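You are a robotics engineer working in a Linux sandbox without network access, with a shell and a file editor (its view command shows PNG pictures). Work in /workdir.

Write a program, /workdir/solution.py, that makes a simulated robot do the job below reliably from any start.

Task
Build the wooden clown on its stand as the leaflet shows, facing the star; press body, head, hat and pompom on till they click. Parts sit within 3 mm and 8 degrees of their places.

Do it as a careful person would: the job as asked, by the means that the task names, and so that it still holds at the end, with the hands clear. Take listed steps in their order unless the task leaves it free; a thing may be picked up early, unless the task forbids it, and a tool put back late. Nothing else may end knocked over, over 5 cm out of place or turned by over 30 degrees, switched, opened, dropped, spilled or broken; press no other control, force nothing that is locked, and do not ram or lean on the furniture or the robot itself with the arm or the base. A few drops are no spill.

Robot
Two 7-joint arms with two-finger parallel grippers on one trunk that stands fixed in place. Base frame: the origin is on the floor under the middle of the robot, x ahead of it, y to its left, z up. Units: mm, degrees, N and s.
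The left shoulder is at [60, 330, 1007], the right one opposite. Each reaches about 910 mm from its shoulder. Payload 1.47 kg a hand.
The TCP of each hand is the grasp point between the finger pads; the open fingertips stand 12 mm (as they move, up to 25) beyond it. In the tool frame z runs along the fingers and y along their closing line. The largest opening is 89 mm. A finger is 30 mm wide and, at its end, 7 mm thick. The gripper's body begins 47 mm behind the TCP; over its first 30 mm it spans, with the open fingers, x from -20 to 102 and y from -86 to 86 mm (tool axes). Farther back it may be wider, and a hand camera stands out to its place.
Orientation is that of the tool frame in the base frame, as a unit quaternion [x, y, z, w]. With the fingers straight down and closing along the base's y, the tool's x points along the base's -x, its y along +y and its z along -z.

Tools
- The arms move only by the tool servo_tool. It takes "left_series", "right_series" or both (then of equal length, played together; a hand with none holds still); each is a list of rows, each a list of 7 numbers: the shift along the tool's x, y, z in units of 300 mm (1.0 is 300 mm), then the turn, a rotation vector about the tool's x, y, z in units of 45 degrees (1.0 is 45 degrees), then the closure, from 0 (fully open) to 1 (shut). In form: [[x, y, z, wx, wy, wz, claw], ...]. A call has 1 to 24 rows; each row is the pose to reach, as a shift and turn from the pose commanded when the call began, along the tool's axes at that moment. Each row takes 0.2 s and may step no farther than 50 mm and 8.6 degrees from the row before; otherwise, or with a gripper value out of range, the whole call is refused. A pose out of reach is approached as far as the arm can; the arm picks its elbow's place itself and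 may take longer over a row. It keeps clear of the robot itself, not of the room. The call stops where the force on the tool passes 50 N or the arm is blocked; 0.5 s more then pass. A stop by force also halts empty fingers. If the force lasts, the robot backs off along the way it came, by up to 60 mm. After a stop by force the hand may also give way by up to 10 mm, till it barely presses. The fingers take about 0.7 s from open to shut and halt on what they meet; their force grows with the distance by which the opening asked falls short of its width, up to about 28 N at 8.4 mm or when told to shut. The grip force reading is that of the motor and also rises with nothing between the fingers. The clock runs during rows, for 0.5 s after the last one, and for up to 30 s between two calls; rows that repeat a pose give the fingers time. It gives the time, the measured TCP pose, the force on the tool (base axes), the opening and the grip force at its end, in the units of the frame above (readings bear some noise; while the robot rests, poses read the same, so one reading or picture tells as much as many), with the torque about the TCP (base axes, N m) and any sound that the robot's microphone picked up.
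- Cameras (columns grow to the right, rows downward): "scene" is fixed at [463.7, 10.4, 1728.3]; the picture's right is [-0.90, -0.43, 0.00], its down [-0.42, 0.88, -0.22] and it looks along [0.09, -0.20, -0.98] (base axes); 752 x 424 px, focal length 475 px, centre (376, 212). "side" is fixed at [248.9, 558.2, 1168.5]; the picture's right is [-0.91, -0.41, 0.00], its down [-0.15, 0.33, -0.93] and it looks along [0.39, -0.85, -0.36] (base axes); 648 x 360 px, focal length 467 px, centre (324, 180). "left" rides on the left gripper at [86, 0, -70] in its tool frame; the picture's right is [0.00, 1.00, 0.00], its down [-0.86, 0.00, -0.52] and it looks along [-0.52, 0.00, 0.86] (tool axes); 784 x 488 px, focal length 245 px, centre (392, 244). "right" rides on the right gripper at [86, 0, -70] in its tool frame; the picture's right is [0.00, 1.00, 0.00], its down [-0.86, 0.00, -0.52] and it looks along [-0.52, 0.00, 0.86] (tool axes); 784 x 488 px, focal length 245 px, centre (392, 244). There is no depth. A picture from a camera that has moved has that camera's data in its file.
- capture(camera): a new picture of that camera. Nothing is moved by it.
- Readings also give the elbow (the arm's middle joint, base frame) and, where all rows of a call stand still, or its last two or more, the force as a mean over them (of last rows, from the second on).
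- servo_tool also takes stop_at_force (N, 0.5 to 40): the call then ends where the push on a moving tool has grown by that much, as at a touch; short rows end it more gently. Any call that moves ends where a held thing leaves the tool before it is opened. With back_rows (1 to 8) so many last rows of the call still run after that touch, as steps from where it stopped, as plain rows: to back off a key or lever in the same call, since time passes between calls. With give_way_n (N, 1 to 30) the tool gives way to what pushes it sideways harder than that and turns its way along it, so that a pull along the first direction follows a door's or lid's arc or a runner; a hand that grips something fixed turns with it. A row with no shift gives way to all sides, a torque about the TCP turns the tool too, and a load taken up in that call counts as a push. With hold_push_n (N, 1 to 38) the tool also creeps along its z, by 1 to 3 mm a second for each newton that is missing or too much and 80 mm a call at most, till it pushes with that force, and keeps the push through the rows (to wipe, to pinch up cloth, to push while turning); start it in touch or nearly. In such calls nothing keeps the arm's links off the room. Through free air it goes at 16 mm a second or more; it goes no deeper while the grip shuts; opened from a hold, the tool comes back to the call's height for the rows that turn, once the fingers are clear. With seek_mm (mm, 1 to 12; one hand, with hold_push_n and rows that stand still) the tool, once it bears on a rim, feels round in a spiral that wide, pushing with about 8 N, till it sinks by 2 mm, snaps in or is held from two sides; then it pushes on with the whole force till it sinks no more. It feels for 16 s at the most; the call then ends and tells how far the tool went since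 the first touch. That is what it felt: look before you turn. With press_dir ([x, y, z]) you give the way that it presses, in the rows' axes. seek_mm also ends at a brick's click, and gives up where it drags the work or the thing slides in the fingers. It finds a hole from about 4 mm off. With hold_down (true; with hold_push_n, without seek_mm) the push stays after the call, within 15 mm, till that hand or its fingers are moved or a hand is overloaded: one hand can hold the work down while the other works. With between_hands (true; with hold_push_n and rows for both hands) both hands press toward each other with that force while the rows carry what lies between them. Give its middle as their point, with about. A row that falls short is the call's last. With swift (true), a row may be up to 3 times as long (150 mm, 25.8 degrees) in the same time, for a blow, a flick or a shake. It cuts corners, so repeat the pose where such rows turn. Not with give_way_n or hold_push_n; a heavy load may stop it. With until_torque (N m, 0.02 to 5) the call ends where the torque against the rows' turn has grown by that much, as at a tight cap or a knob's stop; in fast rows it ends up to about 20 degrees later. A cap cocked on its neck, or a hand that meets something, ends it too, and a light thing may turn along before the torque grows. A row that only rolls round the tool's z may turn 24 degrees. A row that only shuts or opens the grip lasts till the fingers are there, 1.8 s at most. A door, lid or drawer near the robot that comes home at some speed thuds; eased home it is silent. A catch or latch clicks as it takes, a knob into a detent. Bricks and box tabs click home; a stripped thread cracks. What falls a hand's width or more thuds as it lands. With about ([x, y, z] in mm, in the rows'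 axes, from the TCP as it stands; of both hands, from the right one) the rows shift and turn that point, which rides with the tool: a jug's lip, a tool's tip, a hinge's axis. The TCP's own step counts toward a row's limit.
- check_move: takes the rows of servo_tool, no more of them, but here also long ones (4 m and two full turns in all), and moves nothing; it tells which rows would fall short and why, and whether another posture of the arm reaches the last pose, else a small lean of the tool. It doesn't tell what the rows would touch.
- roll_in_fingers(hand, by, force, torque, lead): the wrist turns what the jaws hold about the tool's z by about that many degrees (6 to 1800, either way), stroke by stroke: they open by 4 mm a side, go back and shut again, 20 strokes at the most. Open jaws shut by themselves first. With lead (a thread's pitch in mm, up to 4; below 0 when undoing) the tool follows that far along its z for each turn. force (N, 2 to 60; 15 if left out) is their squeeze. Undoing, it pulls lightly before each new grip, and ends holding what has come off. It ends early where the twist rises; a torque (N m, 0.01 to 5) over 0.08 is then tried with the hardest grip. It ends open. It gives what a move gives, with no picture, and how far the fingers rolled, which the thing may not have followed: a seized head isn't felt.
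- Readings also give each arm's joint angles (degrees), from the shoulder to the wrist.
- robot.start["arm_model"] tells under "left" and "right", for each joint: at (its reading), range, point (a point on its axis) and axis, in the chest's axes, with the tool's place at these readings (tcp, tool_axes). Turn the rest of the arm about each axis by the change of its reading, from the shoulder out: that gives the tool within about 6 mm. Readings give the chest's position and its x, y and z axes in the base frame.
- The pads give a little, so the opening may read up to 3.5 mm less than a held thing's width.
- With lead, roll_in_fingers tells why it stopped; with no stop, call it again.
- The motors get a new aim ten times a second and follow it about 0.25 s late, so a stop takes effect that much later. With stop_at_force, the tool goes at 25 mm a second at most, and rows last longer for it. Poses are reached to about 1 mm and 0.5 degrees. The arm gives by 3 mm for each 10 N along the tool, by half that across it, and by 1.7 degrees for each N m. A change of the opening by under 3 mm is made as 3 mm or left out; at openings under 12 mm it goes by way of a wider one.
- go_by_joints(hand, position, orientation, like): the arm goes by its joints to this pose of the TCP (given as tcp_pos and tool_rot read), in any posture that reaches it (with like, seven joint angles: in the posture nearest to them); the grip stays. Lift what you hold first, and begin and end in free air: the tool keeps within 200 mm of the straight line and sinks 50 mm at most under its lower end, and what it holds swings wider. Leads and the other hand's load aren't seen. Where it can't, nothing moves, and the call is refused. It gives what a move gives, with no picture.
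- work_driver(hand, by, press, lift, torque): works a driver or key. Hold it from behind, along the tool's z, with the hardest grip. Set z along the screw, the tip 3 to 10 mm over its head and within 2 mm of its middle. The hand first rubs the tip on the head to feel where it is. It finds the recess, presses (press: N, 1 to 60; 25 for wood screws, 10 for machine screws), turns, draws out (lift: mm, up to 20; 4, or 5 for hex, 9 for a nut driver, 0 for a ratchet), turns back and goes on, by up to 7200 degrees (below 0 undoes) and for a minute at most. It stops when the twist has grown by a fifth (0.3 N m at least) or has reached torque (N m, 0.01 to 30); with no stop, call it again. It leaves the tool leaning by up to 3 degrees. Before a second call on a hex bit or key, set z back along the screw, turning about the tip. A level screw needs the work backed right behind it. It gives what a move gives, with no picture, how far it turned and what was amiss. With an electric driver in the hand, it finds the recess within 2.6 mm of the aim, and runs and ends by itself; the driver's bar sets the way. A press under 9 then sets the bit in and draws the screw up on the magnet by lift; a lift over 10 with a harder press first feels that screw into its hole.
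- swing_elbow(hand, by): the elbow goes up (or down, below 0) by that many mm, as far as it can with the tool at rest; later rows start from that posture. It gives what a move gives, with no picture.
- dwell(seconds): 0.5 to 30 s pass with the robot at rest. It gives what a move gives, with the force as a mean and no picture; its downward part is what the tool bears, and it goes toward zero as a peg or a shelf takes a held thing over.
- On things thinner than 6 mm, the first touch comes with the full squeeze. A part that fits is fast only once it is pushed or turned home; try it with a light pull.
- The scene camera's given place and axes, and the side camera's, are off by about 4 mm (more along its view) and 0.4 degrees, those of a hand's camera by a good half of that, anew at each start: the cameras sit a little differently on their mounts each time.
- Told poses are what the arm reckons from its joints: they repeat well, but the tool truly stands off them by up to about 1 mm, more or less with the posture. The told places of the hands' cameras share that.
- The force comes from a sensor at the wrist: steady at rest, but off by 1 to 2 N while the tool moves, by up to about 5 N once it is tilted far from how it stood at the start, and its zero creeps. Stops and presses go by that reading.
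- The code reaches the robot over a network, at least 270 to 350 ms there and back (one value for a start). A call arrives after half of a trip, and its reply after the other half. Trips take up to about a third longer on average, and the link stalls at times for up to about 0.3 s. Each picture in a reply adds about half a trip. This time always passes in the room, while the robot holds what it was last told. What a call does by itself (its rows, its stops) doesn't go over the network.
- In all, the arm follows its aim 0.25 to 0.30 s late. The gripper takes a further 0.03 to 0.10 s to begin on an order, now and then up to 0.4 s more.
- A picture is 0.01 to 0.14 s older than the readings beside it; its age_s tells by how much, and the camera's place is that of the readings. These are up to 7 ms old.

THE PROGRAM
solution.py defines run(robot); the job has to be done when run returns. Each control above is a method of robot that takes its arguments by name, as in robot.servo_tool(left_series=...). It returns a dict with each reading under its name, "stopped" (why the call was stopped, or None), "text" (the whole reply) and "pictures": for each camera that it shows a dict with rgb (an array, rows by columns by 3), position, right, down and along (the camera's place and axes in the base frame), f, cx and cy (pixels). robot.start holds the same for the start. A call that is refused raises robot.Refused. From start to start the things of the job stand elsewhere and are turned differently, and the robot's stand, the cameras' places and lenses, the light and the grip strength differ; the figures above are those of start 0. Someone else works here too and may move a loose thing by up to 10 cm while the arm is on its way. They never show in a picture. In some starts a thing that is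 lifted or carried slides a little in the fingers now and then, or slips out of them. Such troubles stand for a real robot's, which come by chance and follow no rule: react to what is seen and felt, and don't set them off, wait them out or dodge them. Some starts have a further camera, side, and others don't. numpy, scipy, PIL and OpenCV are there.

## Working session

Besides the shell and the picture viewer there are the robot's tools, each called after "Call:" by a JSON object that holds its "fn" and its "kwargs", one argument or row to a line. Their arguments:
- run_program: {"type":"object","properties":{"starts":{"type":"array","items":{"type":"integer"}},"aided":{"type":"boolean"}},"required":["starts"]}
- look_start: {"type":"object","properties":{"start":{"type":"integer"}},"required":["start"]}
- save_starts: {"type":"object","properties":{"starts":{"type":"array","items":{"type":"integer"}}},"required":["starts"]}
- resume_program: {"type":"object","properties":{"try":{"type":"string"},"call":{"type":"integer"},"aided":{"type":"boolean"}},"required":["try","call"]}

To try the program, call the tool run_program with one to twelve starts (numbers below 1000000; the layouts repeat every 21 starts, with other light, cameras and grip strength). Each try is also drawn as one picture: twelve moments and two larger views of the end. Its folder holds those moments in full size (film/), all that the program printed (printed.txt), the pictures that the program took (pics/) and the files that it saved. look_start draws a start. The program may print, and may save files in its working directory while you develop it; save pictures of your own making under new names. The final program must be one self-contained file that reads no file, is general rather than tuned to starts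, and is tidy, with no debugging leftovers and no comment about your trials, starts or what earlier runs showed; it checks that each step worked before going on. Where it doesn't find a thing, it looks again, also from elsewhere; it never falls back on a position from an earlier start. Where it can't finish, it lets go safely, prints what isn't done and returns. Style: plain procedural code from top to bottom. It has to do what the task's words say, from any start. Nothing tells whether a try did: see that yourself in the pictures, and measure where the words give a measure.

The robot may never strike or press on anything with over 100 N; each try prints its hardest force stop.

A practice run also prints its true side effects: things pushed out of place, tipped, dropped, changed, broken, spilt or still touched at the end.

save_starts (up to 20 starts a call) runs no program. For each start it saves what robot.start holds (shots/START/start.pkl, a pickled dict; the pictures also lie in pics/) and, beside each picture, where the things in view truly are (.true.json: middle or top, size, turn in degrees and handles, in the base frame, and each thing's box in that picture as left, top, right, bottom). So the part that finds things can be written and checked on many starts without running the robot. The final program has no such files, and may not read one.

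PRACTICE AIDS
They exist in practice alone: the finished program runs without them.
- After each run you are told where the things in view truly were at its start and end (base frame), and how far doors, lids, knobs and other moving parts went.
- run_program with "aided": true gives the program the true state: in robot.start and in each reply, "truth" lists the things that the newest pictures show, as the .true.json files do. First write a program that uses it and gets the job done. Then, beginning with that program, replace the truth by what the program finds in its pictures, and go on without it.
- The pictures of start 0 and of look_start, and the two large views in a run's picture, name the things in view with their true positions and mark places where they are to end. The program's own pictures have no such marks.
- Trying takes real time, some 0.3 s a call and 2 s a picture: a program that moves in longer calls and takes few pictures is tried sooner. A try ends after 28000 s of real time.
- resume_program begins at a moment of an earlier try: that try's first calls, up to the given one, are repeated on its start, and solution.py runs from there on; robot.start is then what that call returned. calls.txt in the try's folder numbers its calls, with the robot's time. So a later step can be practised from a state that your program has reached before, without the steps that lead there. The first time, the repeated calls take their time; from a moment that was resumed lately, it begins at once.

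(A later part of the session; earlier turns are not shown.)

```bash
cd /workdir && ./lg 032_start1 2 855 1000 | cut -c1-200 | head -90; sed -n 80,140p dev.py
```

```text
[856|126] glide right [ 673.9 -176.8 853.9] err [ 0.5 -0.6 0.8] F [-0.9 -0.2 -0.5] w 37.6 
[857|126] glide right [ 673.3 -175.8 852.7] err [-0.1 0.4 -0.4] F [-0.3 0. -0.6] w 37.6 
[859|126] glide right [ 672.6 -175.9 841.7] err [-0.8 0.3 -0.4] F [-0.9 0. -0.8] w 37.6 
[859|126] entered at tap 0
[860|126] glide right [ 674.2 -176.3 835.9] err [ 0.8 -0.1 1.2] F [-1.6 -0.4 1.2] w 37.6 
[860|126] picture p118 right body mount
[860|126] picture p119 left body mount
[860|126] rival score 1.26 support 0.85 against 1.26 0.84 <err [ 0.2 -0.3 0.6] tilt 0/0 yaw 179>
[860|126] rival score 1.25 support 0.84 against 1.26 0.84 <err [ 0.2 -0.3 0.6] tilt 0/0 yaw 179>
[860|126] hold body 2 support 0.84 of 334 score 1.26 shift [ 0.2 0.1 -0.2] turn [ 0.1 -0. -0.2] <err [ 0.2 -0.3 0.6] tilt 0/0 yaw 179> 
[860|126] fitted body 0.84/334 <err [ 0.1 -0.1 0.5] tilt 0/0 yaw 179> stand 0.91/154 <err [-0.5 0.2 -0.3] tilt 0/0 yaw -1> spread [0.2 0.2 0.3 0.1 0.2 0.3]
[860|126] descended body side 0.6 height 1.3 of 0 tilt 0.3 spin -0.0 hand [ 0.8 -0.7 1.1] F [-1.6 -0.4 1.2]
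[863|126] glide right [ 674.3 -176.4 835.8] err [0.1 0.5 2.1] F [-2.4 -0.4 5.3] w 37.6 
[864|126] glide right [ 674.4 -176.3 835.7] err [0.3 0.1 2.1] F [-4.1 -0.9 8.4] w 37.6 
[866|126] glide right [ 674.5 -176.3 835.7] err [0.9 0.2 2.2] F [-3.6 -0.6 11.1] w 37.6 
[867|126] glide right [ 674.3 -176.3 835.6] err [0.4 0.1 2.1] F [-2.5 -0.7 13.1] w 37.6 
[868|126] glide right [ 674.4 -176.3 835.5] err [0.4 0.1 2.1] F [-3.4 -1.1 15.8] w 37.6 
[869|126] glide right [ 674.3 -176.5 835.5] err [0.4 0. 2.2] F [-3.3 -0.9 18.1] w 37.6 
[871|126] glide right [ 674.2 -176.7 833.8] err [ 0.4 -0. 0.5] F [-4. -1.2 20. ] w 37.6 
[872|126] glide right [ 674.3 -176.7 833.8] err [0.8 0.2 2.2] F [-3. -0.6 22.4] w 37.2 
[873|126] glide right [ 674.4 -176.6 831.5] err [ 0.5 0.2 -0.1] F [-1. 0.4 22.1] w 37.6 
[874|126] glide right [ 674.7 -176.6 829.7] err [ 0.1 -0.2 0.4] F [-1.2 0.4 22.5] w 37.2 
[874|126] pressed F [ 0.4 0.8 21.3] moved [ 0.5 0.3 -6.2] asked [ -3.9 -0.7 -22. ] 
[876|126] glide right [ 675. -176.5 829.8] err [ -3.7 -0.8 -14.5] F [-2. -0.6 4.3] w 37.2 
[878|126] glide right [ 675. -176.6 829.9] err [ 0. -0.1 0.1] F [-0.5 -0.4 -0.1] w 46.0 
[880|126] glide right [ 664.6 -208. 859.2] err [-1.2 -0.5 -2.1] F [-0.4 0. -0.3] w 46.0 
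[880|127] picture p120 right body mount
[880|127] picture p121 left body mount
[880|127] fitted body 0.76/418 <err [-0.3 0.8 0.3] tilt 0/0 yaw 180> stand 0.94/180 <err [ 0.3 -0.1 -0.2] tilt 0/0 yaw -1> spread [0.3 0.3 0.4 0.1 0.2 0.4]
[880|127] SEAT body side 0.7 height 0.0 tilt 0.3 spin 0.1 has not clicked TRUE [ 0.7 1.2 97. ] size [57.0, 38.0, 76.0] tilt 0 yaw -180
[884|127] hop left [619. 203.5 950.6] q [ 34. 6. -22. 124. 7. 24. -38.] dq [ 1. 0. -1. -0. 0. 0. -0.] None
[886|127] hop left [ 420. 380. 1080.] q [ -9. -39. -1. 139. 3. 60. -11.] dq [ 1. 0. -0. -0. -0. 0. 0.] None
[889|127] glide right [ 659. -229.7 882.7] err [ 0.3 -0.1 1. ] F [-0.5 -0.4 -0.3] w 46.0 
[889|127] route right by [0, np.int32(48), np.int32(1)] of 57 tries 4 room 20
[891|127] hop right [ 616.1 -400.6 922.1] q [ 22. 6. -29. 130. 2. 16. -79.] dq [-3. -0. 3. 0. -1. -0. 1.] None
[893|127] hop right [ 616.3 -327.8 814.7] q [ 50. 29. -46. 133. -2. -0. -58.] dq [-0. -0. -0. -0. -1. 0. 1.] None
[895|127] hop right [ 629.1 -229.8 847.6] q [ 81. 51. -67. 136. -4. -16. -38.] dq [ 0. 0. -0. -0. -1. -0. 1.] None
[896|127] watch right no. 0 cost 3.7 range 105 slope 61 azimuth -27
[896|127] picture p122 right body mount
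[896|128] route right by [0, np.int32(42), np.int32(26), np.int32(1)] of 58 tries 10 room 20
[899|128] hop right [ 587.1 -264.1 811. ] q [ 60. 26. -48. 138. -0. -1. -30.] dq [-1. -0. 0. -0. -2. 0. 2.] None
[900|128] hop right [ 564.7 -251.1 899.7] q [ 38. 0. -29. 139. 5. 15. -24.] dq [ 2. -0. -2. 0. -1. 0. 1.] None
[902|128] hop right [ 492.5 -279.6 847.9] q [ 13. 5. -9. 132. 14. 45. -12.] dq [ 1. 0. -1. 0. 0. -0. -0.] None
[904|128] hop right [ 614.2 -141.1 861.6] q [ 5. 21. 8. 116. 53. 34. 36.] dq [ 0. 0. -0. 0. 0. -0. -0.] None
[905|128] watch right no. 0 cost 3.4 range 105 slope 56 azimuth 63
[905|128] picture p123 right body mount
[905|128] fitted body 0.74/574 <err [-0.6 0.4 0.2] tilt 0/0 yaw 180> stand 0.89/143 <err [ 0.1 -0.5 -0.2] tilt 0/0 yaw -1> spread [0.2 0.2 0.2 0.1 0.1 0.3]
[905|128] hanging support 0.93 against 0.74 <err [-0.6 0.3 0.2] tilt 0/0 yaw -0>
[905|128] SEAT body side 0.4 height -0.1 tilt 0.0 spin -179.9 sits askew TRUE [ 0.7 1.2 97. ] size [57.0, 38.0, 76.0] tilt 0 yaw -180
[905|129] plan touch body right cost 0.9 tilt 15
[905|129] route right by [0, np.int32(129), np.int32(1)] of 192 tries 0 room 20
[908|129] hop right [611. -53.6 987. ] q [20. 24. 1. 85. 20. 67. 63.] dq [-2. -0. 2. 0. -1. -0. 1.] None
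[911|129] hop right [ 684.1 -144.6 919.2] q [ 22. 52. -2. 47. -10. 90. 128.] dq [ 0. -0. -1. 0. 1. -0. -0.] None
[912|129] glide right [ 681. -157. 873.4] err [ 0.4 -0.5 0.5] F [-0.4 0.2 -0.3] w 46.0 
[914|129] glide right [ 680.8 -156.8 872.9] err [-0.2 0.2 -0.5] F [-0.5 0.2 -0.5] w 60.0 
[914|129] picture p124 right body mount
[914|129] still there? body support 0.90 of 161 moved [ 0.1 -0.1 -0.1] [-0.1 -0.2 -0.1] <err [-0.6 0.2 0.1] tilt 0/0 yaw -1>
[916|129] glide right [ 680.1 -159.6 861.1] err [ 0.3 0. -0.2] F [-0.5 0.3 -0.2] w 60.0 
[918|129] glide right [ 677.2 -167.8 828.9] err [-0.2 0. -0.5] F [-0.3 0.5 -0.3] w 60.0 
[920|129] glide right [ 677.3 -167.5 829.1] err [0.1 0.3 0.2] F [-0.3 0.4 -0.6] w 37.2 
[920|129] gripped body opening 37.2 of 37.6
[922|129] glide right [ 677.2 -167.9 830.2] err [1.3 3.9 1.1] F [-0.1 0.3 1.1] w 37.2 stopped in row 8 (right hand): the force on the tool changed by as much as was asked; the 
[925|129] glide right [ 676. -170.2 830.2] err [0.4 2.4 0.8] F [0. 0.3 1.4] w 37.2 
[926|129] glide right [ 675.1 -170.4 830.1] err [-0. 3.5 1. ] F [-0.8 -0.3 2.1] w 37.2 
[928|129] glide right [ 675.3 -170.3 830. ] err [0.2 0.1 2.1] F [-0.7 0. 5.2] w 37.2 
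[929|129] glide right [ 675.5 -170.3 830. ] err [ 0.2 -0.1 2.2] F [-1.2 0.3 8.5] w 37.2 
[930|129] glide right [ 675.8 -170.2 829.8] err [ 0.4 -0.1 2. ] F [-1.4 -0.8 11.3] w 37.2 
[931|129] glide right [ 675.6 -170.1 829.8] err [-0. 0.2 2.2] F [-0.2 -0.4 14. ] w 37.2 
[932|129] glide right [ 675.5 -170.1 829.7] err [-0.3 0. 2.1] F [-0.4 -0.5 17. ] w 37.2 
[934|129] glide right [ 675.8 -170.2 828. ] err [ 0.2 -0. 0.5] F [-0.7 1.1 18.7] w 37.2 
[935|129] glide right [ 675.8 -170.1 827.9] err [-0. -0.3 2.1] F [-2.3 -0.3 22.2] w 37.2 
[936|129] glide right [ 675.8 -170. 826.6] err [0.5 0.1 0.9] F [-3. -0.6 23.5] w 37.2 
[938|129] glide right [ 675.8 -170. 826.6] err [0.7 0.1 2.2] F [ 0.8 -0.1 26.1] w 37.2 
[939|129] glide right [ 675.8 -170. 826.5] err [-0.5 -0.1 2.1] F [-1.7 0.8 29.4] w 37.2 
[940|129] glide right [ 675.9 -170. 826.4] err [ 0.4 -0.3 2.1] F [-1.8 -0.2 32.3] w 37.2 
[941|129] glide right [ 676. -170. 826.3] err [ 0.4 -0. 2.1] F [-3. -0.1 35.7] w 37.2 
[943|129] glide right [ 676. -170.1 826.2] err [ 0.7 -0.2 2.1] F [-0.3 1.3 37.9] w 37.2 
[944|129] glide right [ 676.1 -170. 826.1] err [-0. -0.4 2.1] F [-3.9 -1. 41.7] w 37.2 
[945|129] glide right [ 676.4 -170. 825.9] err [1.2 0.2 2. ] F [-1.3 0.3 44.2] w 37.2 
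[946|129] glide right [ 676.5 -170.1 825.9] err [ 0.2 -0.3 2.2] F [ 0.8 1.5 48.1] w 37.2 
[946|129] pressed F [ 1.6 1.8 46. ] moved [ 1.4 0.3 -4.2] asked [ -2.7 1.3 -35.2] 
[948|129] glide right [ 676.6 -170. 826.1] err [ -3.7 1. -28.3] F [-1.4 -1.3 5.7] w 37.2 
[950|129] glide right [ 676.4 -169.8 826.5] err [-0.2 0.2 0.4] F [-0.8 0.2 1.1] w 45.6 
[951|129] glide right [ 676.1 -169.3 826.9] err [-11.5 1.4 -43.2] F [-0.1 0.3 0.2] w 45.6 
[951|129] route right by [0, np.int32(35), np.int32(39), np.int32(1)] of 44 tries 9 room 20
[955|129] hop right [ 438.4 -428.5 839.9] q [ 29. 41. -56. 103. 27. 95. 88.] dq [-1. -1. 1. 0. -1. -0. 1.] None
[956|129] hop right [ 591.3 -442.7 891.2] q [ 27. 28. -37. 100. -6. 63. 69.] dq [ 1. 1. -1. -0. 0. 0. -0.] None
[958|129] hop right [ 742.9 -271.8 1083.3] q [ 26. 15. -19. 97. -38. 32. 50.] dq [ 0. 0. -0. -0. 0. 0. 0.] None
[961|129] hop right [ 626.9 -220.5 845.7] q [ 24. 20. -8. 122. -80. 28. 3.] dq [-0. 0. 0. -0. -0. -0. 0.] None
[962|129] watch right no. 0 cost 4.3 range 105 slope 62 azimuth -36
def init12():
    global TABLE12
    load_arms(pickle.load(open('/workdir/shots/12/start.pkl','rb')))
    TABLE12=table_colour([oldpic(f) for f in glob.glob('/workdir/runs/004_start12/*_0.png')])
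    ps=load12('004','*_0')[:8]
    fit(ps,[],[],reaches=(16,10,6,3,2),calibrate=True)
def loadclose(run):
    """survey + close pictures, things from truth; returns list of scenes (pictures, thing, around)"""
    ps,tr=loadsurvey(run)
    things=[dict(kind=t['kind'],pose=truepose(t),truth=t) for t in tr]
    for f in sorted(glob.glob(f'/workdir/runs/{run}/p0*.png'))[12:]:
        p=loadpic(f); p['pose']=p['told']@ARMS[p['hand']]['mount']; ps.append(p)
    for t in things:
        t['pics']=[p for p in ps if any(x['name']==t['truth']['name'] and x['centre']==t['truth']['centre'] for x in p['truth']) and within(p,project(p,centre_of(t))[0],10) and project(p,centre_of(t))[1]<230]
        t['pics'].sort(key=lambda p:(p['state']['tag']!=t['kind'],project(p,centre_of(t))[1]))
    return ps,things
def boxc(t): return apply(t['pose'],MODELS[t['kind']]['box'][None])[0]
def restore(run,name):
    """state at a picture"""
    n=int(run.split('start')[-1])%21
    load_arms(pickle.load(open(f'/workdir/shots/{n%20}/start.pkl','rb')))
    s=pickle.load(open(f'/workdir/runs/{run}/{name}.pkl','rb'))
    ROOM.update(s['room'],clutter=np.zeros((0,3))); THINGS[:]=[dict(t) for t in s['things']]
    for h in HANDS:
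        ARMS[h].update({k:v for k,v in s['arms'][h].items() if v is not None}); ARMS[h]['parked']=inverse(h,PARKING[h])[0][0]
        ARMS[h]['load']=None if s['loads'][h] is None else THINGS[s['loads'][h]]
        ARMS[h].setdefault('width',ARMS[h]['opening'])
    DEV['truth']=s['truth']
    return s
def pics(run,*ns): return [loadpic(f'/workdir/runs/{run}/p{n:03d}.png') for n in ns]
def restore_room(run,name):
    s=restore(run,name); ROOM.update(pickle.load(open(f'/workdir/rooms/{run}.pkl','rb'))['room']); return s
def room_map(scale=1.6,extra=()):
    im=np.full((int(480*scale),int(1000*scale),3),255,np.uint8)
    def px(p): return np.c_[(400-p[:,1])*scale,(920-p[:,0])*scale].astype(int)
    def dots(p,c):
        for (u,v),cc in zip(px(p),np.broadcast_to(c,(len(p),3))): cv2.circle(im,(u,v),2,tuple(map(int,cc)),-1)
    c=ROOM['clutter']; c=c[np.argsort(c[:,2])]; dots(c,np.c_[np.clip((c[:,2]-740)*2.2,0,255),0*c[:,2]+120,255-np.clip((c[:,2]-740)*2.2,0,255)])
    dots(points_of(known_things()),(0,0,0))
    ys=np.arange(-600,400,2.); dots(np.c_[np.interp(ys,*ROOM['leaflet']),ys],(0,200,0))
    for p,c in extra: dots(p,c)
    return im
def add_clutter(run):
    n=int(run.split('start')[-1])%21
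    f=[f for f in sorted(glob.glob('/workdir/rooms/*.pkl')) if int(f.split('start')[-1][:-4])%21==n]
    ROOM['clutter']=pickle.load(open(f[0],'rb'))['room']['clutter'] if f else np.zeros((0,3))
```

```bash
cd /workdir && cat src/c_vision2.py
```

```text
# ---------------------------------------------------------------- finding things

SEARCH_ORDER = ('rack', 'stand', 'balloon', 'body', 'head', 'ruff', 'hair', 'hat', 'shoe', 'shoe', 'arm', 'arm',
                'bead', 'bead', 'frill', 'frill', 'pompom')
SURE = dict(rack=1.3, stand=1.1, balloon=1.4, body=1.35, head=1.3, ruff=1.35, hair=1.45, hat=1.1, shoe=1.45, arm=1.35,
            bead=1.1, frill=1.15, pompom=1.35)       # scores from which a find is beyond doubt
LYING = ('body', 'head', 'arm')
SLABS = ('stand', 'rack')
MAIN_COLOURS = dict(rack=[WOOD], stand=[DARK], balloon=[GREEN], body=[BLUE], head=[WHITE], ruff=[WHITE], hair=[RED],
                    hat=[BLUE, YELLOW, WOOD], shoe=[RED], arm=[YELLOW], bead=[BLUE, YELLOW, WOOD], frill=[WHITE],
                    pompom=[WHITE, DARK])


def likeness(pictures, kind, poses):
    """How well a part at each of these poses agrees with the colours in and round its image."""
    model = MODELS[kind]
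    points = apply(poses, model['probes']).astype(np.float32)
    normals = (model['normals'] @ np.swapaxes(poses[:, :3, :3], 1, 2)).astype(np.float32)
    main = MODELS['colours'][:, MAIN_COLOURS[kind]].sum(1)
    inner, inner_count, outer, outer_count = 0, 0.05, 0, 0.05
    for picture in pictures:
        facing = (unit(picture['pose'][:3, 3] - points) * normals).sum(-1)
        index, seen = index_at(picture, points)
        weight = seen * np.maximum(facing, 0) * model['weights']
        agreement = MODELS['colours'][index, model['colours']]
        if len(MAIN_COLOURS[kind]) > 1:
            agreement = 0.4 * agreement + 0.6 * main[index]
        inner = inner + (weight * (agreement - 0.7 * MODELS['colours'][index, TABLE])).sum(1)
        inner_count = inner_count + weight.sum(1)
        index, seen = index_at(picture, points + (3 + 4 * (kind in SLABS)) * normals)
        weight = seen * (np.abs(facing) < 0.3) * model['weights']
        outer = outer + (weight * (main[index] - 0.5 * MODELS['colours'][index, TABLE])).sum(1)
        outer_count = outer_count + weight.sum(1)
    middles = apply(poses, model['middle'][None])[:, 0]
    on_table = (middles[:, 0] > ROOM['front'] - 10) & (edge_gap(middles) > 3)
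    return np.where(on_table, inner / inner_count - 0.5 * outer / outer_count, -1)


def ground(points):
    """The height at which things rest below some points: on the table, the stand's plate or the rack."""
    height = np.full(points.shape[:-1], ROOM['top'])
    for thing in known_things():
        if thing['kind'] in SLABS:
            size = MODELS[thing['kind']]['pieces'][0]['corners'].max(0)
            local = (points - thing['pose'][:3, 3]) @ thing['pose'][:3, :2]
            height[(np.abs(local) < size[:2] - 1.5).all(-1)] = ROOM['top'] + size[2]
    return height


def set_on_table(kind, rotations, middles, lifts=0.0, anywhere=False):
    """Poses with these rotations, the part's middle over these spots and its lowest point on the table or ground."""
    model = MODELS[kind]
    poses = frame(middles - rotations @ model['middle'], rotations)
    hull = apply(poses, model['hull'])
    poses[..., 2, 3] += lifts + ((ground(hull) if anywhere else ROOM['top']) - hull[..., 2]).max(-1)
    return poses


def view_past(picture, things, anywhere):
    """A picture without some known things; in a search anywhere, the bare plate and rack count as table."""
    bodies, index = list(picture['hands']), picture['index']
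    for thing in things:
        pieces = MODELS[thing['kind']]['pieces']
        if anywhere and thing['kind'] in SLABS:
            bare = MODELS['colours'][index, pieces[0]['colours'][0]] > 0.4
            bare &= ~uncovered(picture, [(pieces[:1], thing['pose'])])
            index, pieces = np.where(bare, colour_index(np.full(3, 128)), index), pieces[1:]
        bodies.append((pieces, thing['pose']))
    return dict(picture, index=index, clear=uncovered(picture, bodies))


def likely_spots(pictures, kind, height, near, reach, anywhere):
    """Places over the table where the pictures agree on a part's main colours."""
    front = ROOM['front'] + (8 if anywhere else 20)
    spots = np.mgrid[front:880:4, ROOM['wall']:280:4, height:height + 1].reshape(3, -1).T
    spots = spots[(length(spots[:, :2] - near[:2]) < reach) & (edge_gap(spots) > 6)]
    spots[:, 2] += (ground(spots) - ROOM['top']) * anywhere
    votes, views = np.zeros(len(spots)), 0.7
    for picture in pictures:
        index, seen = index_at(picture, spots)
        votes, views = votes + seen * MODELS['colours'][index][:, MAIN_COLOURS[kind]].sum(1), views + seen
    votes, found = votes / views, []
    while len(votes) and votes.max() > 0.2 and len(found) < 40:
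        around = length(spots - spots[votes.argmax()])
        close = around < MODELS[kind]['radius']
        found.append(np.average(spots[close], 0, votes[close] ** 3))
        votes[(length(spots - found[-1]) < 0.8 * MODELS[kind]['radius']) | (around < 6)] = 0
    return found


def scatter(kind, spot, rests, count):
    """Rotations and middles of a part resting anyhow near a spot."""
    return (turn('Z', RNG.uniform(0, 360, count)) @ rests[RNG.integers(len(rests), size=count)],
            spot + RNG.normal(0, 0.15 * MODELS[kind]['radius'], (count, 3)))


def anneal(pictures, kind, spot, rests, anywhere):
    """The pose near a spot that best agrees with the pictures: one of rest, unless the part may be leaning."""
    model, leaning = MODELS[kind], anywhere or kind in ('arm', 'balloon')
    count = 150 if len(rests) > 1 else 80
    rotations, middles = scatter(kind, spot, rests, count)
    lifts = np.full(count, 2.0 * (kind == 'balloon'))
    for scale in np.geomspace(1, 0.1, 12 if len(rests) > 1 else 8):
        poses = set_on_table(kind, rotations, middles, lifts, anywhere)
        scores = likeness(pictures, kind, poses)
        best = np.argsort(-scores)[np.arange(count) % max(2, int(count * 0.2 * scale))]
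        fresh = np.arange(count) >= 2
        free = (RNG.random(count) < 0.4) * fresh * leaning
        swings = RNG.normal(0, 20 * scale, (count, 3)) * np.c_[free, free, fresh]
        swings[:, 2] += 180 * fresh * (RNG.random(count) < 0.1)
        rotations = from_vector(swings * [1, 1, 0]) @ turn('Z', swings[:, 2]) @ rotations[best]
        middles = middles[best] + RNG.normal(0, (2 + 0.12 * model['radius']) * scale, (count, 3)) * fresh[:, None]
        lifts = np.maximum(0, lifts[best] + RNG.normal(0, 4 * scale, count) * free)
    return poses[scores.argmax()], scores.max()


def clearance(thing):
    """How high a thing's lowest point is over the ground."""
    hull = apply(thing['pose'], MODELS[thing['kind']]['hull'])
    return (hull[:, 2] - (ROOM['top'] if thing['kind'] in SLABS else ground(hull))).min()


def leeway_at_rest(thing):
    """A thing that stands flat on the ground is kept so; any other may lie anyhow."""
    standing = abs(thing['pose'][2, 2]) > 0.9999 and abs(clearance(thing)) < 1.5
    return (np.eye(3), (5, 5, 0.2), (0.05, 0.05, 15)) if standing else (np.eye(3), (5, 5, 2), (10, 10, 15))


def spin_to_marks(pictures, thing, around):
    """Turns a head or an arm about its axis if its marks agree far better with the pictures then; tells if so.

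    The thing gets 'marked', how clearly the marks were seen where they belong.
    """
    model, (colour, axis) = MODELS[thing['kind']], SPINS[thing['kind']]
    angles = (np.arange(0, 360, 6.0) + 180) % 360 - 180
    poses = thing['pose'] @ axis @ frame(rotation=turn('Z', angles)) @ invert(axis)
    points, facings = apply(poses, model['marks']), model['facings'] @ np.swapaxes(poses[:, :3, :3], 1, 2)
    plain = [piece for piece in model['pieces'] if colour not in piece['colours']]
    votes = np.zeros(len(angles))
    for picture in pictures:
        eye = picture['pose'][:3, 3]
        index, seen = index_at(picture, points)
        weights = seen * np.maximum(0, (unit(eye - points) * facings).sum(-1))
        shown = np.nonzero(weights)
        if len(shown[0]):
            bodies = bodies_in(picture, around) + [(plain, thing['pose'])]
            depth, met = first_hits(eye, unit(points[shown] - eye), bodies)
            alike = np.array([piece is not None and colour in piece['colours'] for piece in met])
            weights[shown] *= (depth > length(points[shown] - eye) - 1.5) & ~alike
            closeness = min(1, 160 / length(centre_of(thing) - eye))
            votes += 5 * closeness * (weights * (MODELS['colours'][index, colour] - 0.35)).mean(1)
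    best = (votes - np.abs(angles) / 1000).argmax()
    best = best * (votes[best] > votes[0] + 0.25)
    if best: log('  spin', thing['kind'], 'by %.0f votes %.2f against %.2f' % (angles[best], votes[best], votes[0]))  # DEV
    DEV['votes'] = votes  # DEV
    thing.update(pose=poses[best], marked=votes[best])
    return best > 0


def turn_to_tufts(pictures, thing, around, margin):
    """Turns the pompom about its middle if its tufts, bald cap and hole agree better with the pictures; tells if so."""
    axis, count = thing['pose'][:3, 2], 700
    middle = thing['pose'][:3, 3] + 7.5 * axis
    heights = np.linspace(-1, 1, count)
    ways = np.r_[[axis], turn('ZY', 137.5 * np.arange(count), np.degrees(np.arccos(heights)))[:, :, 2]]
    tufted = np.interp(ways @ ways.T, (-0.85, -0.72, -0.45, -0.1), (0, -1, -1, 1))
    votes = np.zeros(len(ways))
    for picture in pictures:
        eye, points = picture['pose'][:3, 3], middle + 8.2 * ways
        scale = picture['f'] / project(picture, middle)[1]
        facing = (unit(eye - points) * ways).sum(1)
        seen = index_at(picture, points)[1] & (facing > 0.15)
        seen &= first_hits(eye, unit(points - eye), bodies_in(picture, around))[0] > length(points - eye)
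        if (seen & (facing > 0.4)).sum() < 25:
            continue
        grey = np.log(picture['rgb'].mean(2) + 10)
        blurs = [cv2.GaussianBlur(grey, (0, 0), size * scale) for size in (0.5, 1.0, 2.6)]
        speckle = cv2.GaussianBlur(np.abs(grey - blurs[0]), (0, 0), 0.6 * scale)
        column, row = np.where(seen[:, None], project(picture, points)[0], 0).astype(int).T
        weights = seen * np.clip(facing - 0.35, 0, 0.4)
        speckle = np.log(speckle[row, column] + 1e-3)
        speckle = np.clip(speckle - np.percentile(speckle[weights > 0], 75) + 0.55, -0.5, 0.5)
        closeness = min(1, scale / 2) ** 2
        votes += closeness * tufted @ (weights * speckle) / 15
        column, row = np.where(seen[:, None], project(picture, middle + 7.2 * ways)[0], 0).astype(int).T
        pitted = seen * np.minimum(facing, 0.6) * np.clip(((blurs[2] - blurs[1])[row, column] - 0.12) * 8, -1.2, 2)
        votes += closeness * pitted[(ways @ ways.T).argmin(1)]
    best = votes.argmax() * (votes.max() > 2 * max(votes[0], 0) + margin)
    if best: log('  tufts by %.0f votes %.2f against %.2f' % (angle_between(axis, ways[best]), votes[best], votes[0]))  # DEV
    DEV['votes'] = votes, ways  # DEV
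    thing['pose'] = frame(middle, swing_between(axis, ways[best])) @ shifted(thing['pose'], -middle)
    return best > 0


def refine(pictures, thing, around, reaches=(6, 4, 3, 2, 2), anchor=None, leeway=None):
    """Fits a single thing to the pictures and scores it."""
    fit(pictures, [thing], [leeway or leeway_at_rest(thing)], around, reaches, anchor)
    if thing['kind'] in SPINS and not thing.get('steady') and spin_to_marks(pictures, thing, around):
        fit(pictures, [thing], [leeway or leeway_at_rest(thing)], around, reaches, anchor)
    thing['score'] = likeness(pictures, thing['kind'], thing['pose'][None])[0] + thing['support']
    return thing


def best_spin(pictures, thing, around, rests):
    """Tries turns about a thing's middle that mainly move its small features, and keeps the best fit."""
    kind, angles = thing['kind'], np.arange(0, 360, 8.0)
    for _ in range(2 if len(rests) > 1 else int(kind in (*SLABS, 'shoe'))):
        axes = thing['pose'][:3, :3]
        spins = [turn('Z', [180]) @ axes]
        if len(rests) > 1:
            spins += [axes @ turn(axis, angles) @ turn('Y', flip) for axis in 'XZ' for flip in (0, 180)]
            spins += [scatter(kind, 0, rests, 500)[0]]
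        spins = np.concatenate(spins)
        spins = spins[angle_between(spins[:, :, 1], axes[:, 1]) > 15]
        poses = frame(centre_of(thing) - spins @ MODELS[kind]['middle'], spins)
        rival = refine(pictures, dict(kind=kind, pose=poses[likeness(pictures, kind, poses).argmax()]), around)
        if rival['score'] < thing['score']:
            break
        thing = rival
    return thing


def settle(pictures, thing, around):
    """Lays a find flat on the ground if it nearly lies so.  A shoe's outline tells which way up it is."""
    kind, axes = thing['kind'], thing['pose'][:3, :3]
    if abs(axes[2, 2]) < 0.94 or kind in ('arm', 'balloon'):
        return thing
    flats = []
    for over in (0, 180)[:1 + (kind == 'shoe')]:
        turned = axes @ turn('Y', over)
        up = np.sign(turned[2, 2]) * UP
        turned = swing_between(turned[:, 2], up) @ turned
        flat = dict(kind=kind, pose=set_on_table(kind, turned, centre_of(thing), anywhere=True))
        flats.append(refine(pictures, flat, around))
    flat = max(flats, key=lambda flat: flat['support'] + 0.015 * flat['pose'][2, 2])
    log('  settle', kind, 'tilt %.0f support %.2f score %.2f ->' % (angle_between(axes[:, 2], UP), thing['support'], thing['score']), ['%.0f %.2f %.2f' % (f['pose'][2, 2], f['support'], f['score']) for f in flats])  # DEV
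    return flat if flat['support'] > thing['support'] - 0.07 and flat['score'] > thing['score'] - 0.25 else thing


def look_for(pictures, kind, around, near=np.zeros(3), reach=np.inf, anywhere=False, seeds=5):
    """The best find of a part among things already known, or None.  A part that may be anywhere may lie anyhow."""
    model = MODELS[kind]
    views = [view_past(picture, around, anywhere) for picture in pictures]
    rests = model['rests'] if anywhere or kind in LYING else np.eye(3)[None]
    main = model['probes'][np.isin(model['colours'], MAIN_COLOURS[kind])]
    height = np.percentile(apply(set_on_table(kind, rests, np.zeros(3)), main)[..., 2], 60)
    spots, finds = [], []
    for spot in likely_spots(views, kind, height, near, reach, anywhere):
        close = sorted((view for view in views if within(view, project(view, spot)[0], 15)),
                       key=lambda view: project(view, spot)[1])[:7]
        if close:
            poses = set_on_table(kind, *scatter(kind, spot, rests, 30), anywhere=anywhere)
            spots.append((likeness(close, kind, poses).max(), spot, close))
    spots.sort(key=lambda spot: -spot[0])
    candidates = [(*anneal(close, kind, spot, rests, anywhere), close) for _, spot, close in (spots * seeds)[:seeds]]
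    candidates.sort(key=lambda candidate: -candidate[1])
    for rank, (pose, score, close) in enumerate(candidates):
        sure = any(find['score'] > SURE[kind] for find in finds)
        if score < 0.15 or sure and (rank > 3 or score < candidates[0][1] - 0.3):
            break
        thing = refine(close, dict(kind=kind, pose=pose), around)
        if thing['support'] > 0.3:
            thing = best_spin(close, thing, around, rests)
            thing = settle(close, thing, around) if anywhere else thing
        finds.append(thing)
    for thing in finds: log('  candidate', kind, centre_of(thing), 'tilt %.0f score %.2f support %.2f' % (angle_between(thing['pose'][:3, 2], UP), thing['score'], thing['support']))  # DEV
    return max(finds, key=lambda thing: thing['score'], default=None)
```

```bash
cd /workdir && sed -n 150,470p src/d_arms.py
```

```text
    points = points[((points > spots.min(0) - 180 - most) & (points < spots.max(0) + 180 + most)).all(1)]
    for start in range(0, len(poses) if len(points) else 0, 64):
        back = invert(poses[start:start + 64]).astype(np.float32)
        x, y, z = np.swapaxes(back[:, :3, :3] @ points.T.astype(np.float32) + back[:, :3, 3:], 0, 1)
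        y = np.abs(y)
        near = (z < 26 + most) & (z > -160 - most) & (y < opening / 2 + 48 + most) & (np.abs(x - 30) < 88 + most)
        near &= (z < -45 + most) | ((np.abs(x) < 19 + most) & (y < opening / 2 + 42 + most))
        owner = start + np.nonzero(near)[0]
        np.minimum.at(gaps, owner, distance_to(pieces, np.c_[x[near], y[near], z[near]]))
    return gaps


def points_of(things, spacing=None):
    points = np.concatenate([apply(thing['pose'], MODELS[thing['kind']]['points']) for thing in things]
                            + [np.zeros((0, 3))])
    return points if spacing is None else points[thin_out(points, spacing)]


def known_things(*but):
    return [thing for thing in THINGS if not thing.get('lost') and all(thing is not other for other in but)]


def standing_things():
    return [thing for thing in known_things() if all(thing is not ARMS[hand]['load'] for hand in HANDS)]


def arm_gaps(hand, joints, obstacles, other_joints=None):
    """How far an arm's links, short of the hand, stay from the room, the trunk, some points and the other arm."""
    poses, balls = link_balls(hand, joints)
    gaps = np.minimum((room_gap(balls) - LINK_RADII).min(1), (trunk_gap(balls) - LINK_RADII)[:, 2:].min(1))
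    high = obstacles[obstacles[:, 2] > balls[..., 2].min() - 120]
    if len(high):
        nearest = KDTree(high[thin_out(high, 12)]).query(balls[:, 6:], distance_upper_bound=130)[0]
        gaps = np.minimum(gaps, (nearest - LINK_RADII[6:]).min(1))
    if other_joints is not None:
        other_poses, others = link_balls(OTHER[hand], other_joints)
        apart = length(balls[:, :, None] - others[:, None]) - LINK_RADII[:, None] - LINK_RADII
        gaps = np.minimum(gaps, apart.min((1, 2)))
        for tools, links in ((poses, others), (other_poses, balls)):
            for back, radius in ((0, 35), (70, 60)):
                apart = length(backed(tools, back)[:, None, :3, 3] - links) - LINK_RADII - radius
                gaps = np.minimum(gaps, apart[:, :-2].min(1))
    return gaps


def free_gaps(hand, joints, obstacles, other_joints=None):
    """How far an arm, its hand and its load stay from everything, the other arm included."""
    arm, other = ARMS[hand], ARMS[OTHER[hand]]
    other_joints = other['joints'] if other_joints is None else other_joints
    other_pose, other_balls = link_balls(OTHER[hand], other_joints)
    beside = [obstacles, apply(other_pose[0], hand_points(other['opening']))]
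    if other['load'] is not None:
        beside.append(apply(other_pose[0] @ other['grip'], MODELS[other['load']['kind']]['points'][::4]))
    beside = np.concatenate(beside)
    poses = forward(hand, joints)[0]
    corners = np.concatenate([piece['corners'] for piece in hand_pieces(arm['opening'])])
    gaps = np.minimum(arm_gaps(hand, joints, beside, other_joints), hand_gap(poses, arm['opening'], beside, 40, True))
    if arm['load'] is not None:
        model = MODELS[arm['load']['kind']]
        corners = np.concatenate([corners, apply(arm['grip'], model['hull'][thin_out(model['hull'], 8)])])
        for i, local in enumerate(apply(invert(poses @ arm['grip']), beside)):
            near = local[length(local - model['middle']) < model['radius'] + 30]
            gaps[i] = (distance_to(model['core'], near) - 3).min(initial=gaps[i])
    corners = apply(poses, corners)
    gaps = np.minimum(gaps, (length(corners[:, :, None] - other_balls[0]) - LINK_RADII).min((1, 2)))
    return np.minimum(gaps, room_gap(corners).min(1))


def all_obstacles():
    return np.concatenate([points_of(standing_things(), 6), ROOM['clutter']])


def leg_is_free(hand, start, end, obstacles, room):
    """Whether the straight way between two postures keeps clear, with the hand ahead and a load over the table."""
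    arm = ARMS[hand]
    way = np.linspace(start, end, int(np.abs(end - start).max() / 3) + 3)
    ahead = forward(hand, way)[0][:, 0, 3]
    if ahead.min() < min(320 if arm['load'] is None else ROOM['front'] + 30, ahead[0], ahead[-1]) - 15:
        return False
    if any(np.abs(way - barred).max(1).min() < min(8, np.abs(start - barred).max()) for barred in arm['barred'][-4:]):
        return False
    ends = free_gaps(hand, way[[0, -1]], obstacles)
    needed = np.min([np.minimum(room, ends[i] - 2 + 0.4 * np.abs(way - way[i]).max(1)) for i in (0, -1)], 0)
    coarse = np.arange(len(way)) % 4 == 2
    return all((free_gaps(hand, way[some], obstacles) >= needed[some]).all()
               for some in (coarse, ~coarse) if some.any())


def way_out(hand, joints):
    """The end of a short, straight way that takes a hand from a tight spot to where it may safely swing about."""
    obstacles, steps = all_obstacles(), np.arange(8, 73, 8)
    gap = free_gaps(hand, joints[None], obstacles)[0]
    if gap > 17:
        return joints
    pose = forward(hand, joints)[0][0]
    back, inward = -pose[:3, 2], unit((ARMS[hand]['pivots'][0] - pose[:3, 3]) * [1, 1, 0])
    ways = unit(np.r_[[back, UP, back + UP, inward, inward + UP], back + RNG.normal(0, 0.5, (7, 3))])
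    postures, reached = inverse(hand, shifted(pose, ways[:, None] * steps[:, None]), joints, 9)
    gaps = np.where(reached, free_gaps(hand, postures, obstacles), -np.inf).reshape(len(ways), -1)
    worth = np.minimum(gaps, 22) - steps / 16 - np.arange(len(ways))[:, None] / 6
    worth[np.minimum.accumulate(gaps, 1) < min(gap - 1, 8)] = -np.inf
    return postures[worth.argmax()] if worth.max() > gap else joints


def get_clear(hand):
    arm = ARMS[hand]
    posture = way_out(hand, arm['joints'])
    if posture is not arm['joints']:
        glide(hand, forward(hand, posture)[0], 12)


def waypoints(hand, ends, obstacles, room, count, low):
    """Free postures for a way between two ends: raised from them, passed lately, and at random towards parking.

    For a low way there are also some with the tool near its straight line.
    """
    arm = ARMS[hand]
    poses = forward(hand, ends)[0]
    back = unit(arm['pivots'][0] - poses[:, :3, 3]) * [1, 1, 0]
    raised = [shifted(backed(poses, retreat), rise * UP + draw * back) for rise, draw, retreat in RAISES]
    raised, reached = inverse(hand, np.array(raised), np.tile(ends, (len(RAISES), 1)), 14)
    enough = np.tile(np.minimum(room, free_gaps(hand, ends, obstacles)), len(RAISES))
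    raised = raised[reached & (free_gaps(hand, raised, obstacles) >= enough)]
    shares = RNG.random((count, 1))
    between = ends[0] + shares * (ends[1] - ends[0])
    strays = between + RNG.random((count, 1)) * (arm['parked'] - between) * [1, 1, 1, 1, 0.5, 0.5, 0]
    strays += RNG.normal(0, 1, (count, 7)) * [10, 10, 8, 10, 20, 20, 20]
    if low:
        spots = (poses[0] + shares[..., None] * (poses[1] - poses[0]))[:, :3, 3]
        spots += RNG.normal((0, 0, 10), (45, 45, 30), (count, 3))
        near, reached = inverse(hand, frame(spots, forward(hand, between)[0][:, :3, :3]), between, 14)
        strays = np.r_[strays[::3], near[reached]]
    others = np.clip([*arm['trail'][-8:], arm['parked'], *strays], JOINT_LOW + 3, JOINT_HIGH - 3)
    others = others[(forward(hand, others)[0][:, 0, 3] > 330) & (free_gaps(hand, others, obstacles) > 25)]
    return np.concatenate([raised, others])


def exposure(spots):
    """From 0 to 1: how likely a thing that fell from some spots would bounce off the table or into other things."""
    others = ROOM['clutter'][thin_out(ROOM['clutter'] * [1, 1, 0], 12), :2]
    margins = np.minimum(spots[..., 0] - ROOM['front'], KDTree(others).query(spots[..., :2])[0] + 30)
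    return np.exp(-np.clip(margins, 10, 160) / np.maximum(spots[..., 2] - ROOM['top'], 5))


def carrying_costs(hand, nodes):
    """For the legs between some postures: how far a load goes on each, weighted by its exposure."""
    arm, count = ARMS[hand], len(nodes)
    halfway = forward(hand, (nodes[:, None] + nodes).reshape(-1, 7) / 2)[0] @ arm['grip']
    spots = centre_of(dict(arm['load'], pose=halfway)).reshape(count, count, 3)
    weights = exposure(spots)
    halves = length(spots - spots.diagonal().T) * (weights + weights.diagonal())
    return halves + halves.T


def cheapest_way(hand, nodes, obstacles, room, patience):
    """The cheapest free way from the first of some postures to the second, if any; legs are checked as needed."""
    costs = length((nodes[:, None] - nodes) * [1, 1, 0.7, 1, 0.4, 0.5, 0.3])
    costs += costs ** 2 / 150 + 15
    risks = 30 * strain(nodes) + 20 * (np.abs(nodes[:, 5] + 13) < 9)      # a straight wrist may flip
    costs += risks + risks[:, None] + (0 if ARMS[hand]['load'] is None else carrying_costs(hand, nodes))
    costs[0, 1] = costs[1, 0] = np.inf
    proven = np.zeros(costs.shape, bool)
    for _ in range(patience):
        onward = dijkstra(costs, indices=1, return_predecessors=True)[1]
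        if onward[0] < 0:
            break
        way = [0]
        while way[-1] != 1:
            way.append(onward[way[-1]])
        for a, b in sorted(zip(way, way[1:]), key=lambda leg: min(leg)):
            proven[a, b] = proven[b, a] = proven[a, b] or leg_is_free(hand, nodes[a], nodes[b], obstacles, room)
            if not proven[a, b]:
                costs[[a, b]] += 6 * ~proven[[a, b]]
                costs[a, b] = np.inf
                costs = np.maximum(costs, costs.T)
                break
        else:
            log('route', hand, 'by', way, 'of', len(nodes), 'tries', _, 'room', room)  # DEV
            return list(nodes[way[1:]])
    return []


def route(hand, goal, patience):
    """Postures that lead an arm freely to a goal: low if it has a load, and closer to things if it must."""
    arm = ARMS[hand]
    ends, obstacles = np.array([arm['joints'], goal]), all_obstacles()
    for room, low in [(20, True)] * (arm['load'] is not None) + [(20, False)] + [(12, False)] * (patience > 200):
        if leg_is_free(hand, *ends, obstacles, room):
            return [goal]
        nodes = np.concatenate([ends, waypoints(hand, ends, obstacles, room, min(patience, 200), low)])
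        way = cheapest_way(hand, nodes, obstacles, room, patience)
        if way:
            return way
    if patience > 200:
        arm['barred'] = []
    raise NoWay('no free way for the %s arm' % hand)


def hop_size(hand, start, end, most):
    """The share of a leg that go_by_joints can take at once, with the tool near its straight line."""
    hops = np.ceil(np.abs(end - start).max() / most + 1e-6)
    while hops < 10:
        spots = forward(hand, np.linspace(start, start + (end - start) / hops, 12))[0][:, :3, 3]
        if (length(spots - np.linspace(spots[0], spots[-1], 12)).max() < 110
                and spots[:, 2].min() > spots[[0, -1], 2].min() - 25):
            break
        hops += 1
    return 1 / hops


def travel(hand, goal, patience=400):
    """Takes an arm to a posture through free air: by its joints, but straight out of and into tight spots."""
    arm, most, end = ARMS[hand], 100.0, goal
    if np.abs(arm['joints'] - end).max() < 5:
        return glide(hand, forward(hand, end)[0], 12)
    get_clear(hand)
    goal = way_out(hand, end)
    way = route(hand, goal, patience)
    arm['trail'] += [arm['joints'], *way[:-1]]
    for _ in range(60):
        share = hop_size(hand, arm['joints'], way[0], most)
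        hop = share * (way[0] - arm['joints'])
        posture = arm['joints'] + hop
        pose = forward(hand, posture)[0][0]
        try:
            reply = take_readings(LINK['robot'].go_by_joints(
                hand=hand, position=pose[:3, 3].tolist(), like=posture.tolist(),
                orientation=Rotation.from_matrix(pose[:3, :3]).as_quat().tolist()))
            most = min(100.0, 1.3 * most)
        except LINK['robot'].Refused:
            log('refused', hand, arm['joints'], posture, 'other', ARMS[OTHER[hand]]['joints'])  # DEV
            if np.abs(hop).max() > 15:
                most = 0.6 * np.abs(hop).max()
                continue
            reply = glide(hand, [pose], stop_at_force=10)
        log('hop', hand, pose[:3, 3], 'q', posture.round(), 'dq', (arm['joints'] - posture).round(), reply['stopped'])  # DEV
        if carry_loads(reply):
            continue
        if reply['stopped'] or length(arm['pose'][:3, 3] - pose[:3, 3]) > 15:
            log('STOPPED', remarks(reply), arm['pose'][:3, 3], pose[:3, 3])  # DEV
            arm['barred'].append(arm['joints'] + 6 * hop / np.abs(hop).max())
            raise Setback('the %s arm was stopped on its way' % hand)
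        if np.abs(arm['joints'] - posture).max() > 40:
            way = route(hand, goal, patience)
        elif share == 1:
            way = way[1:]
            if not way and goal is not end:
                return glide(hand, forward(hand, end)[0], 12)
            if not way:
                return carry_loads(take_readings(LINK['robot'].dwell(seconds=0.5)))
    raise Setback('the %s arm does not arrive' % hand)


def carry_loads(reply):
    """Moves what the hands hold along with them and notices when it is gone; tells of a stop by false alarm."""
    alarm = 'left the tool' in (reply['stopped'] or '')
    if alarm:
        take_readings(LINK['robot'].dwell(seconds=2))
    for hand in HANDS:
        arm = ARMS[hand]
        part = arm['load']
        if part is not None:
            part['pose'] = arm['pose'] @ arm['grip']
            if arm['opening'] < EMPTY:
                arm['load'] = None
                part.update(lost='seat' not in part, fallen=True, looked=False)
                raise Setback('the %s slipped out of the %s hand' % (part['kind'], hand))
    return alarm


def glide(hand, goals, stride=25.0, rest=0, resume=True, **options):
    """Moves the tool along straight lines through some poses, by at most stride mm a row."""
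    arm = ARMS[hand]
    here, way = arm['pose'], []
    for goal in goals:
        shift, swing = goal[:3, 3] - here[:3, 3], to_vector(goal[:3, :3] @ here[:3, :3].T)
        count = int(max(1, np.ceil(length(shift) / stride), np.ceil(length(swing) / 5)))
        shares = np.arange(1, count + 1)[:, None] / count
        way += list(frame(here[:3, 3] + shares * shift, from_vector(shares * swing) @ here[:3, :3]))
        here = goal
    way += [here] * rest
    here = arm['pose']
    while way:
        steps = invert(here) @ np.array(way[:24])
        rows = np.c_[steps[:, :3, 3] / 300, to_vector(steps[:, :3, :3]) / 45, np.full(len(steps), arm['claw'])]
        reply = take_readings(LINK['robot'].servo_tool(**{hand + '_series': rows.tolist()}, **options))
        here, way = way[:24][-1], way[24:]
        log('glide', hand, arm['pose'][:3, 3], 'err', arm['pose'][:3, 3] - here[:3, 3], 'F', arm['force'], 'w', arm['opening'], (reply['stopped'] or '')[:90])  # DEV
        if carry_loads(reply) and resume:
            return glide(hand, goals, stride, rest, False, **options)
        if reply['stopped']:
            break
    return reply


def set_opening(hand, opening):
    """Moves the fingers and waits for them; an opening of nothing grips with full force."""
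    ARMS[hand]['claw'] = float(np.clip(1 - opening / FULL_OPENING, 0, 1))
    return glide(hand, [ARMS[hand]['pose']], rest=2)


def snapshot(hand):
    """A picture from a hand's camera, with the places of both hands in it."""
    arm = ARMS[hand]
    shot = LINK['robot'].capture(camera=hand)
    picture = picture_from(shot['pictures'][hand])
    arm['pose'] = picture['told'] @ invert(CAMERA_MOUNT)
    carry_loads(shot)
    hands = [(hand_pieces(ARMS[each]['opening'])[:10 if each == hand else None], ARMS[each]['pose']) for each in HANDS]
    picture.update(hand=hand, pose=picture['told'] @ arm['mount'], hands=hands)
    if 'table' in arm:
        develop(picture, arm['table'])
    keep(picture, shot)  # DEV
    return picture


def picture_from(shot):
    axes = Rotation.from_matrix(np.array([shot['right'], shot['down'], shot['along']]).T).as_matrix()
    pose = frame(shot['position'], axes)
    return dict(raw=shot['rgb'], told=pose, pose=pose, f=shot['f'], centre=np.array([shot['cx'], shot['cy']], float),
                hand=None, hands=[])
```

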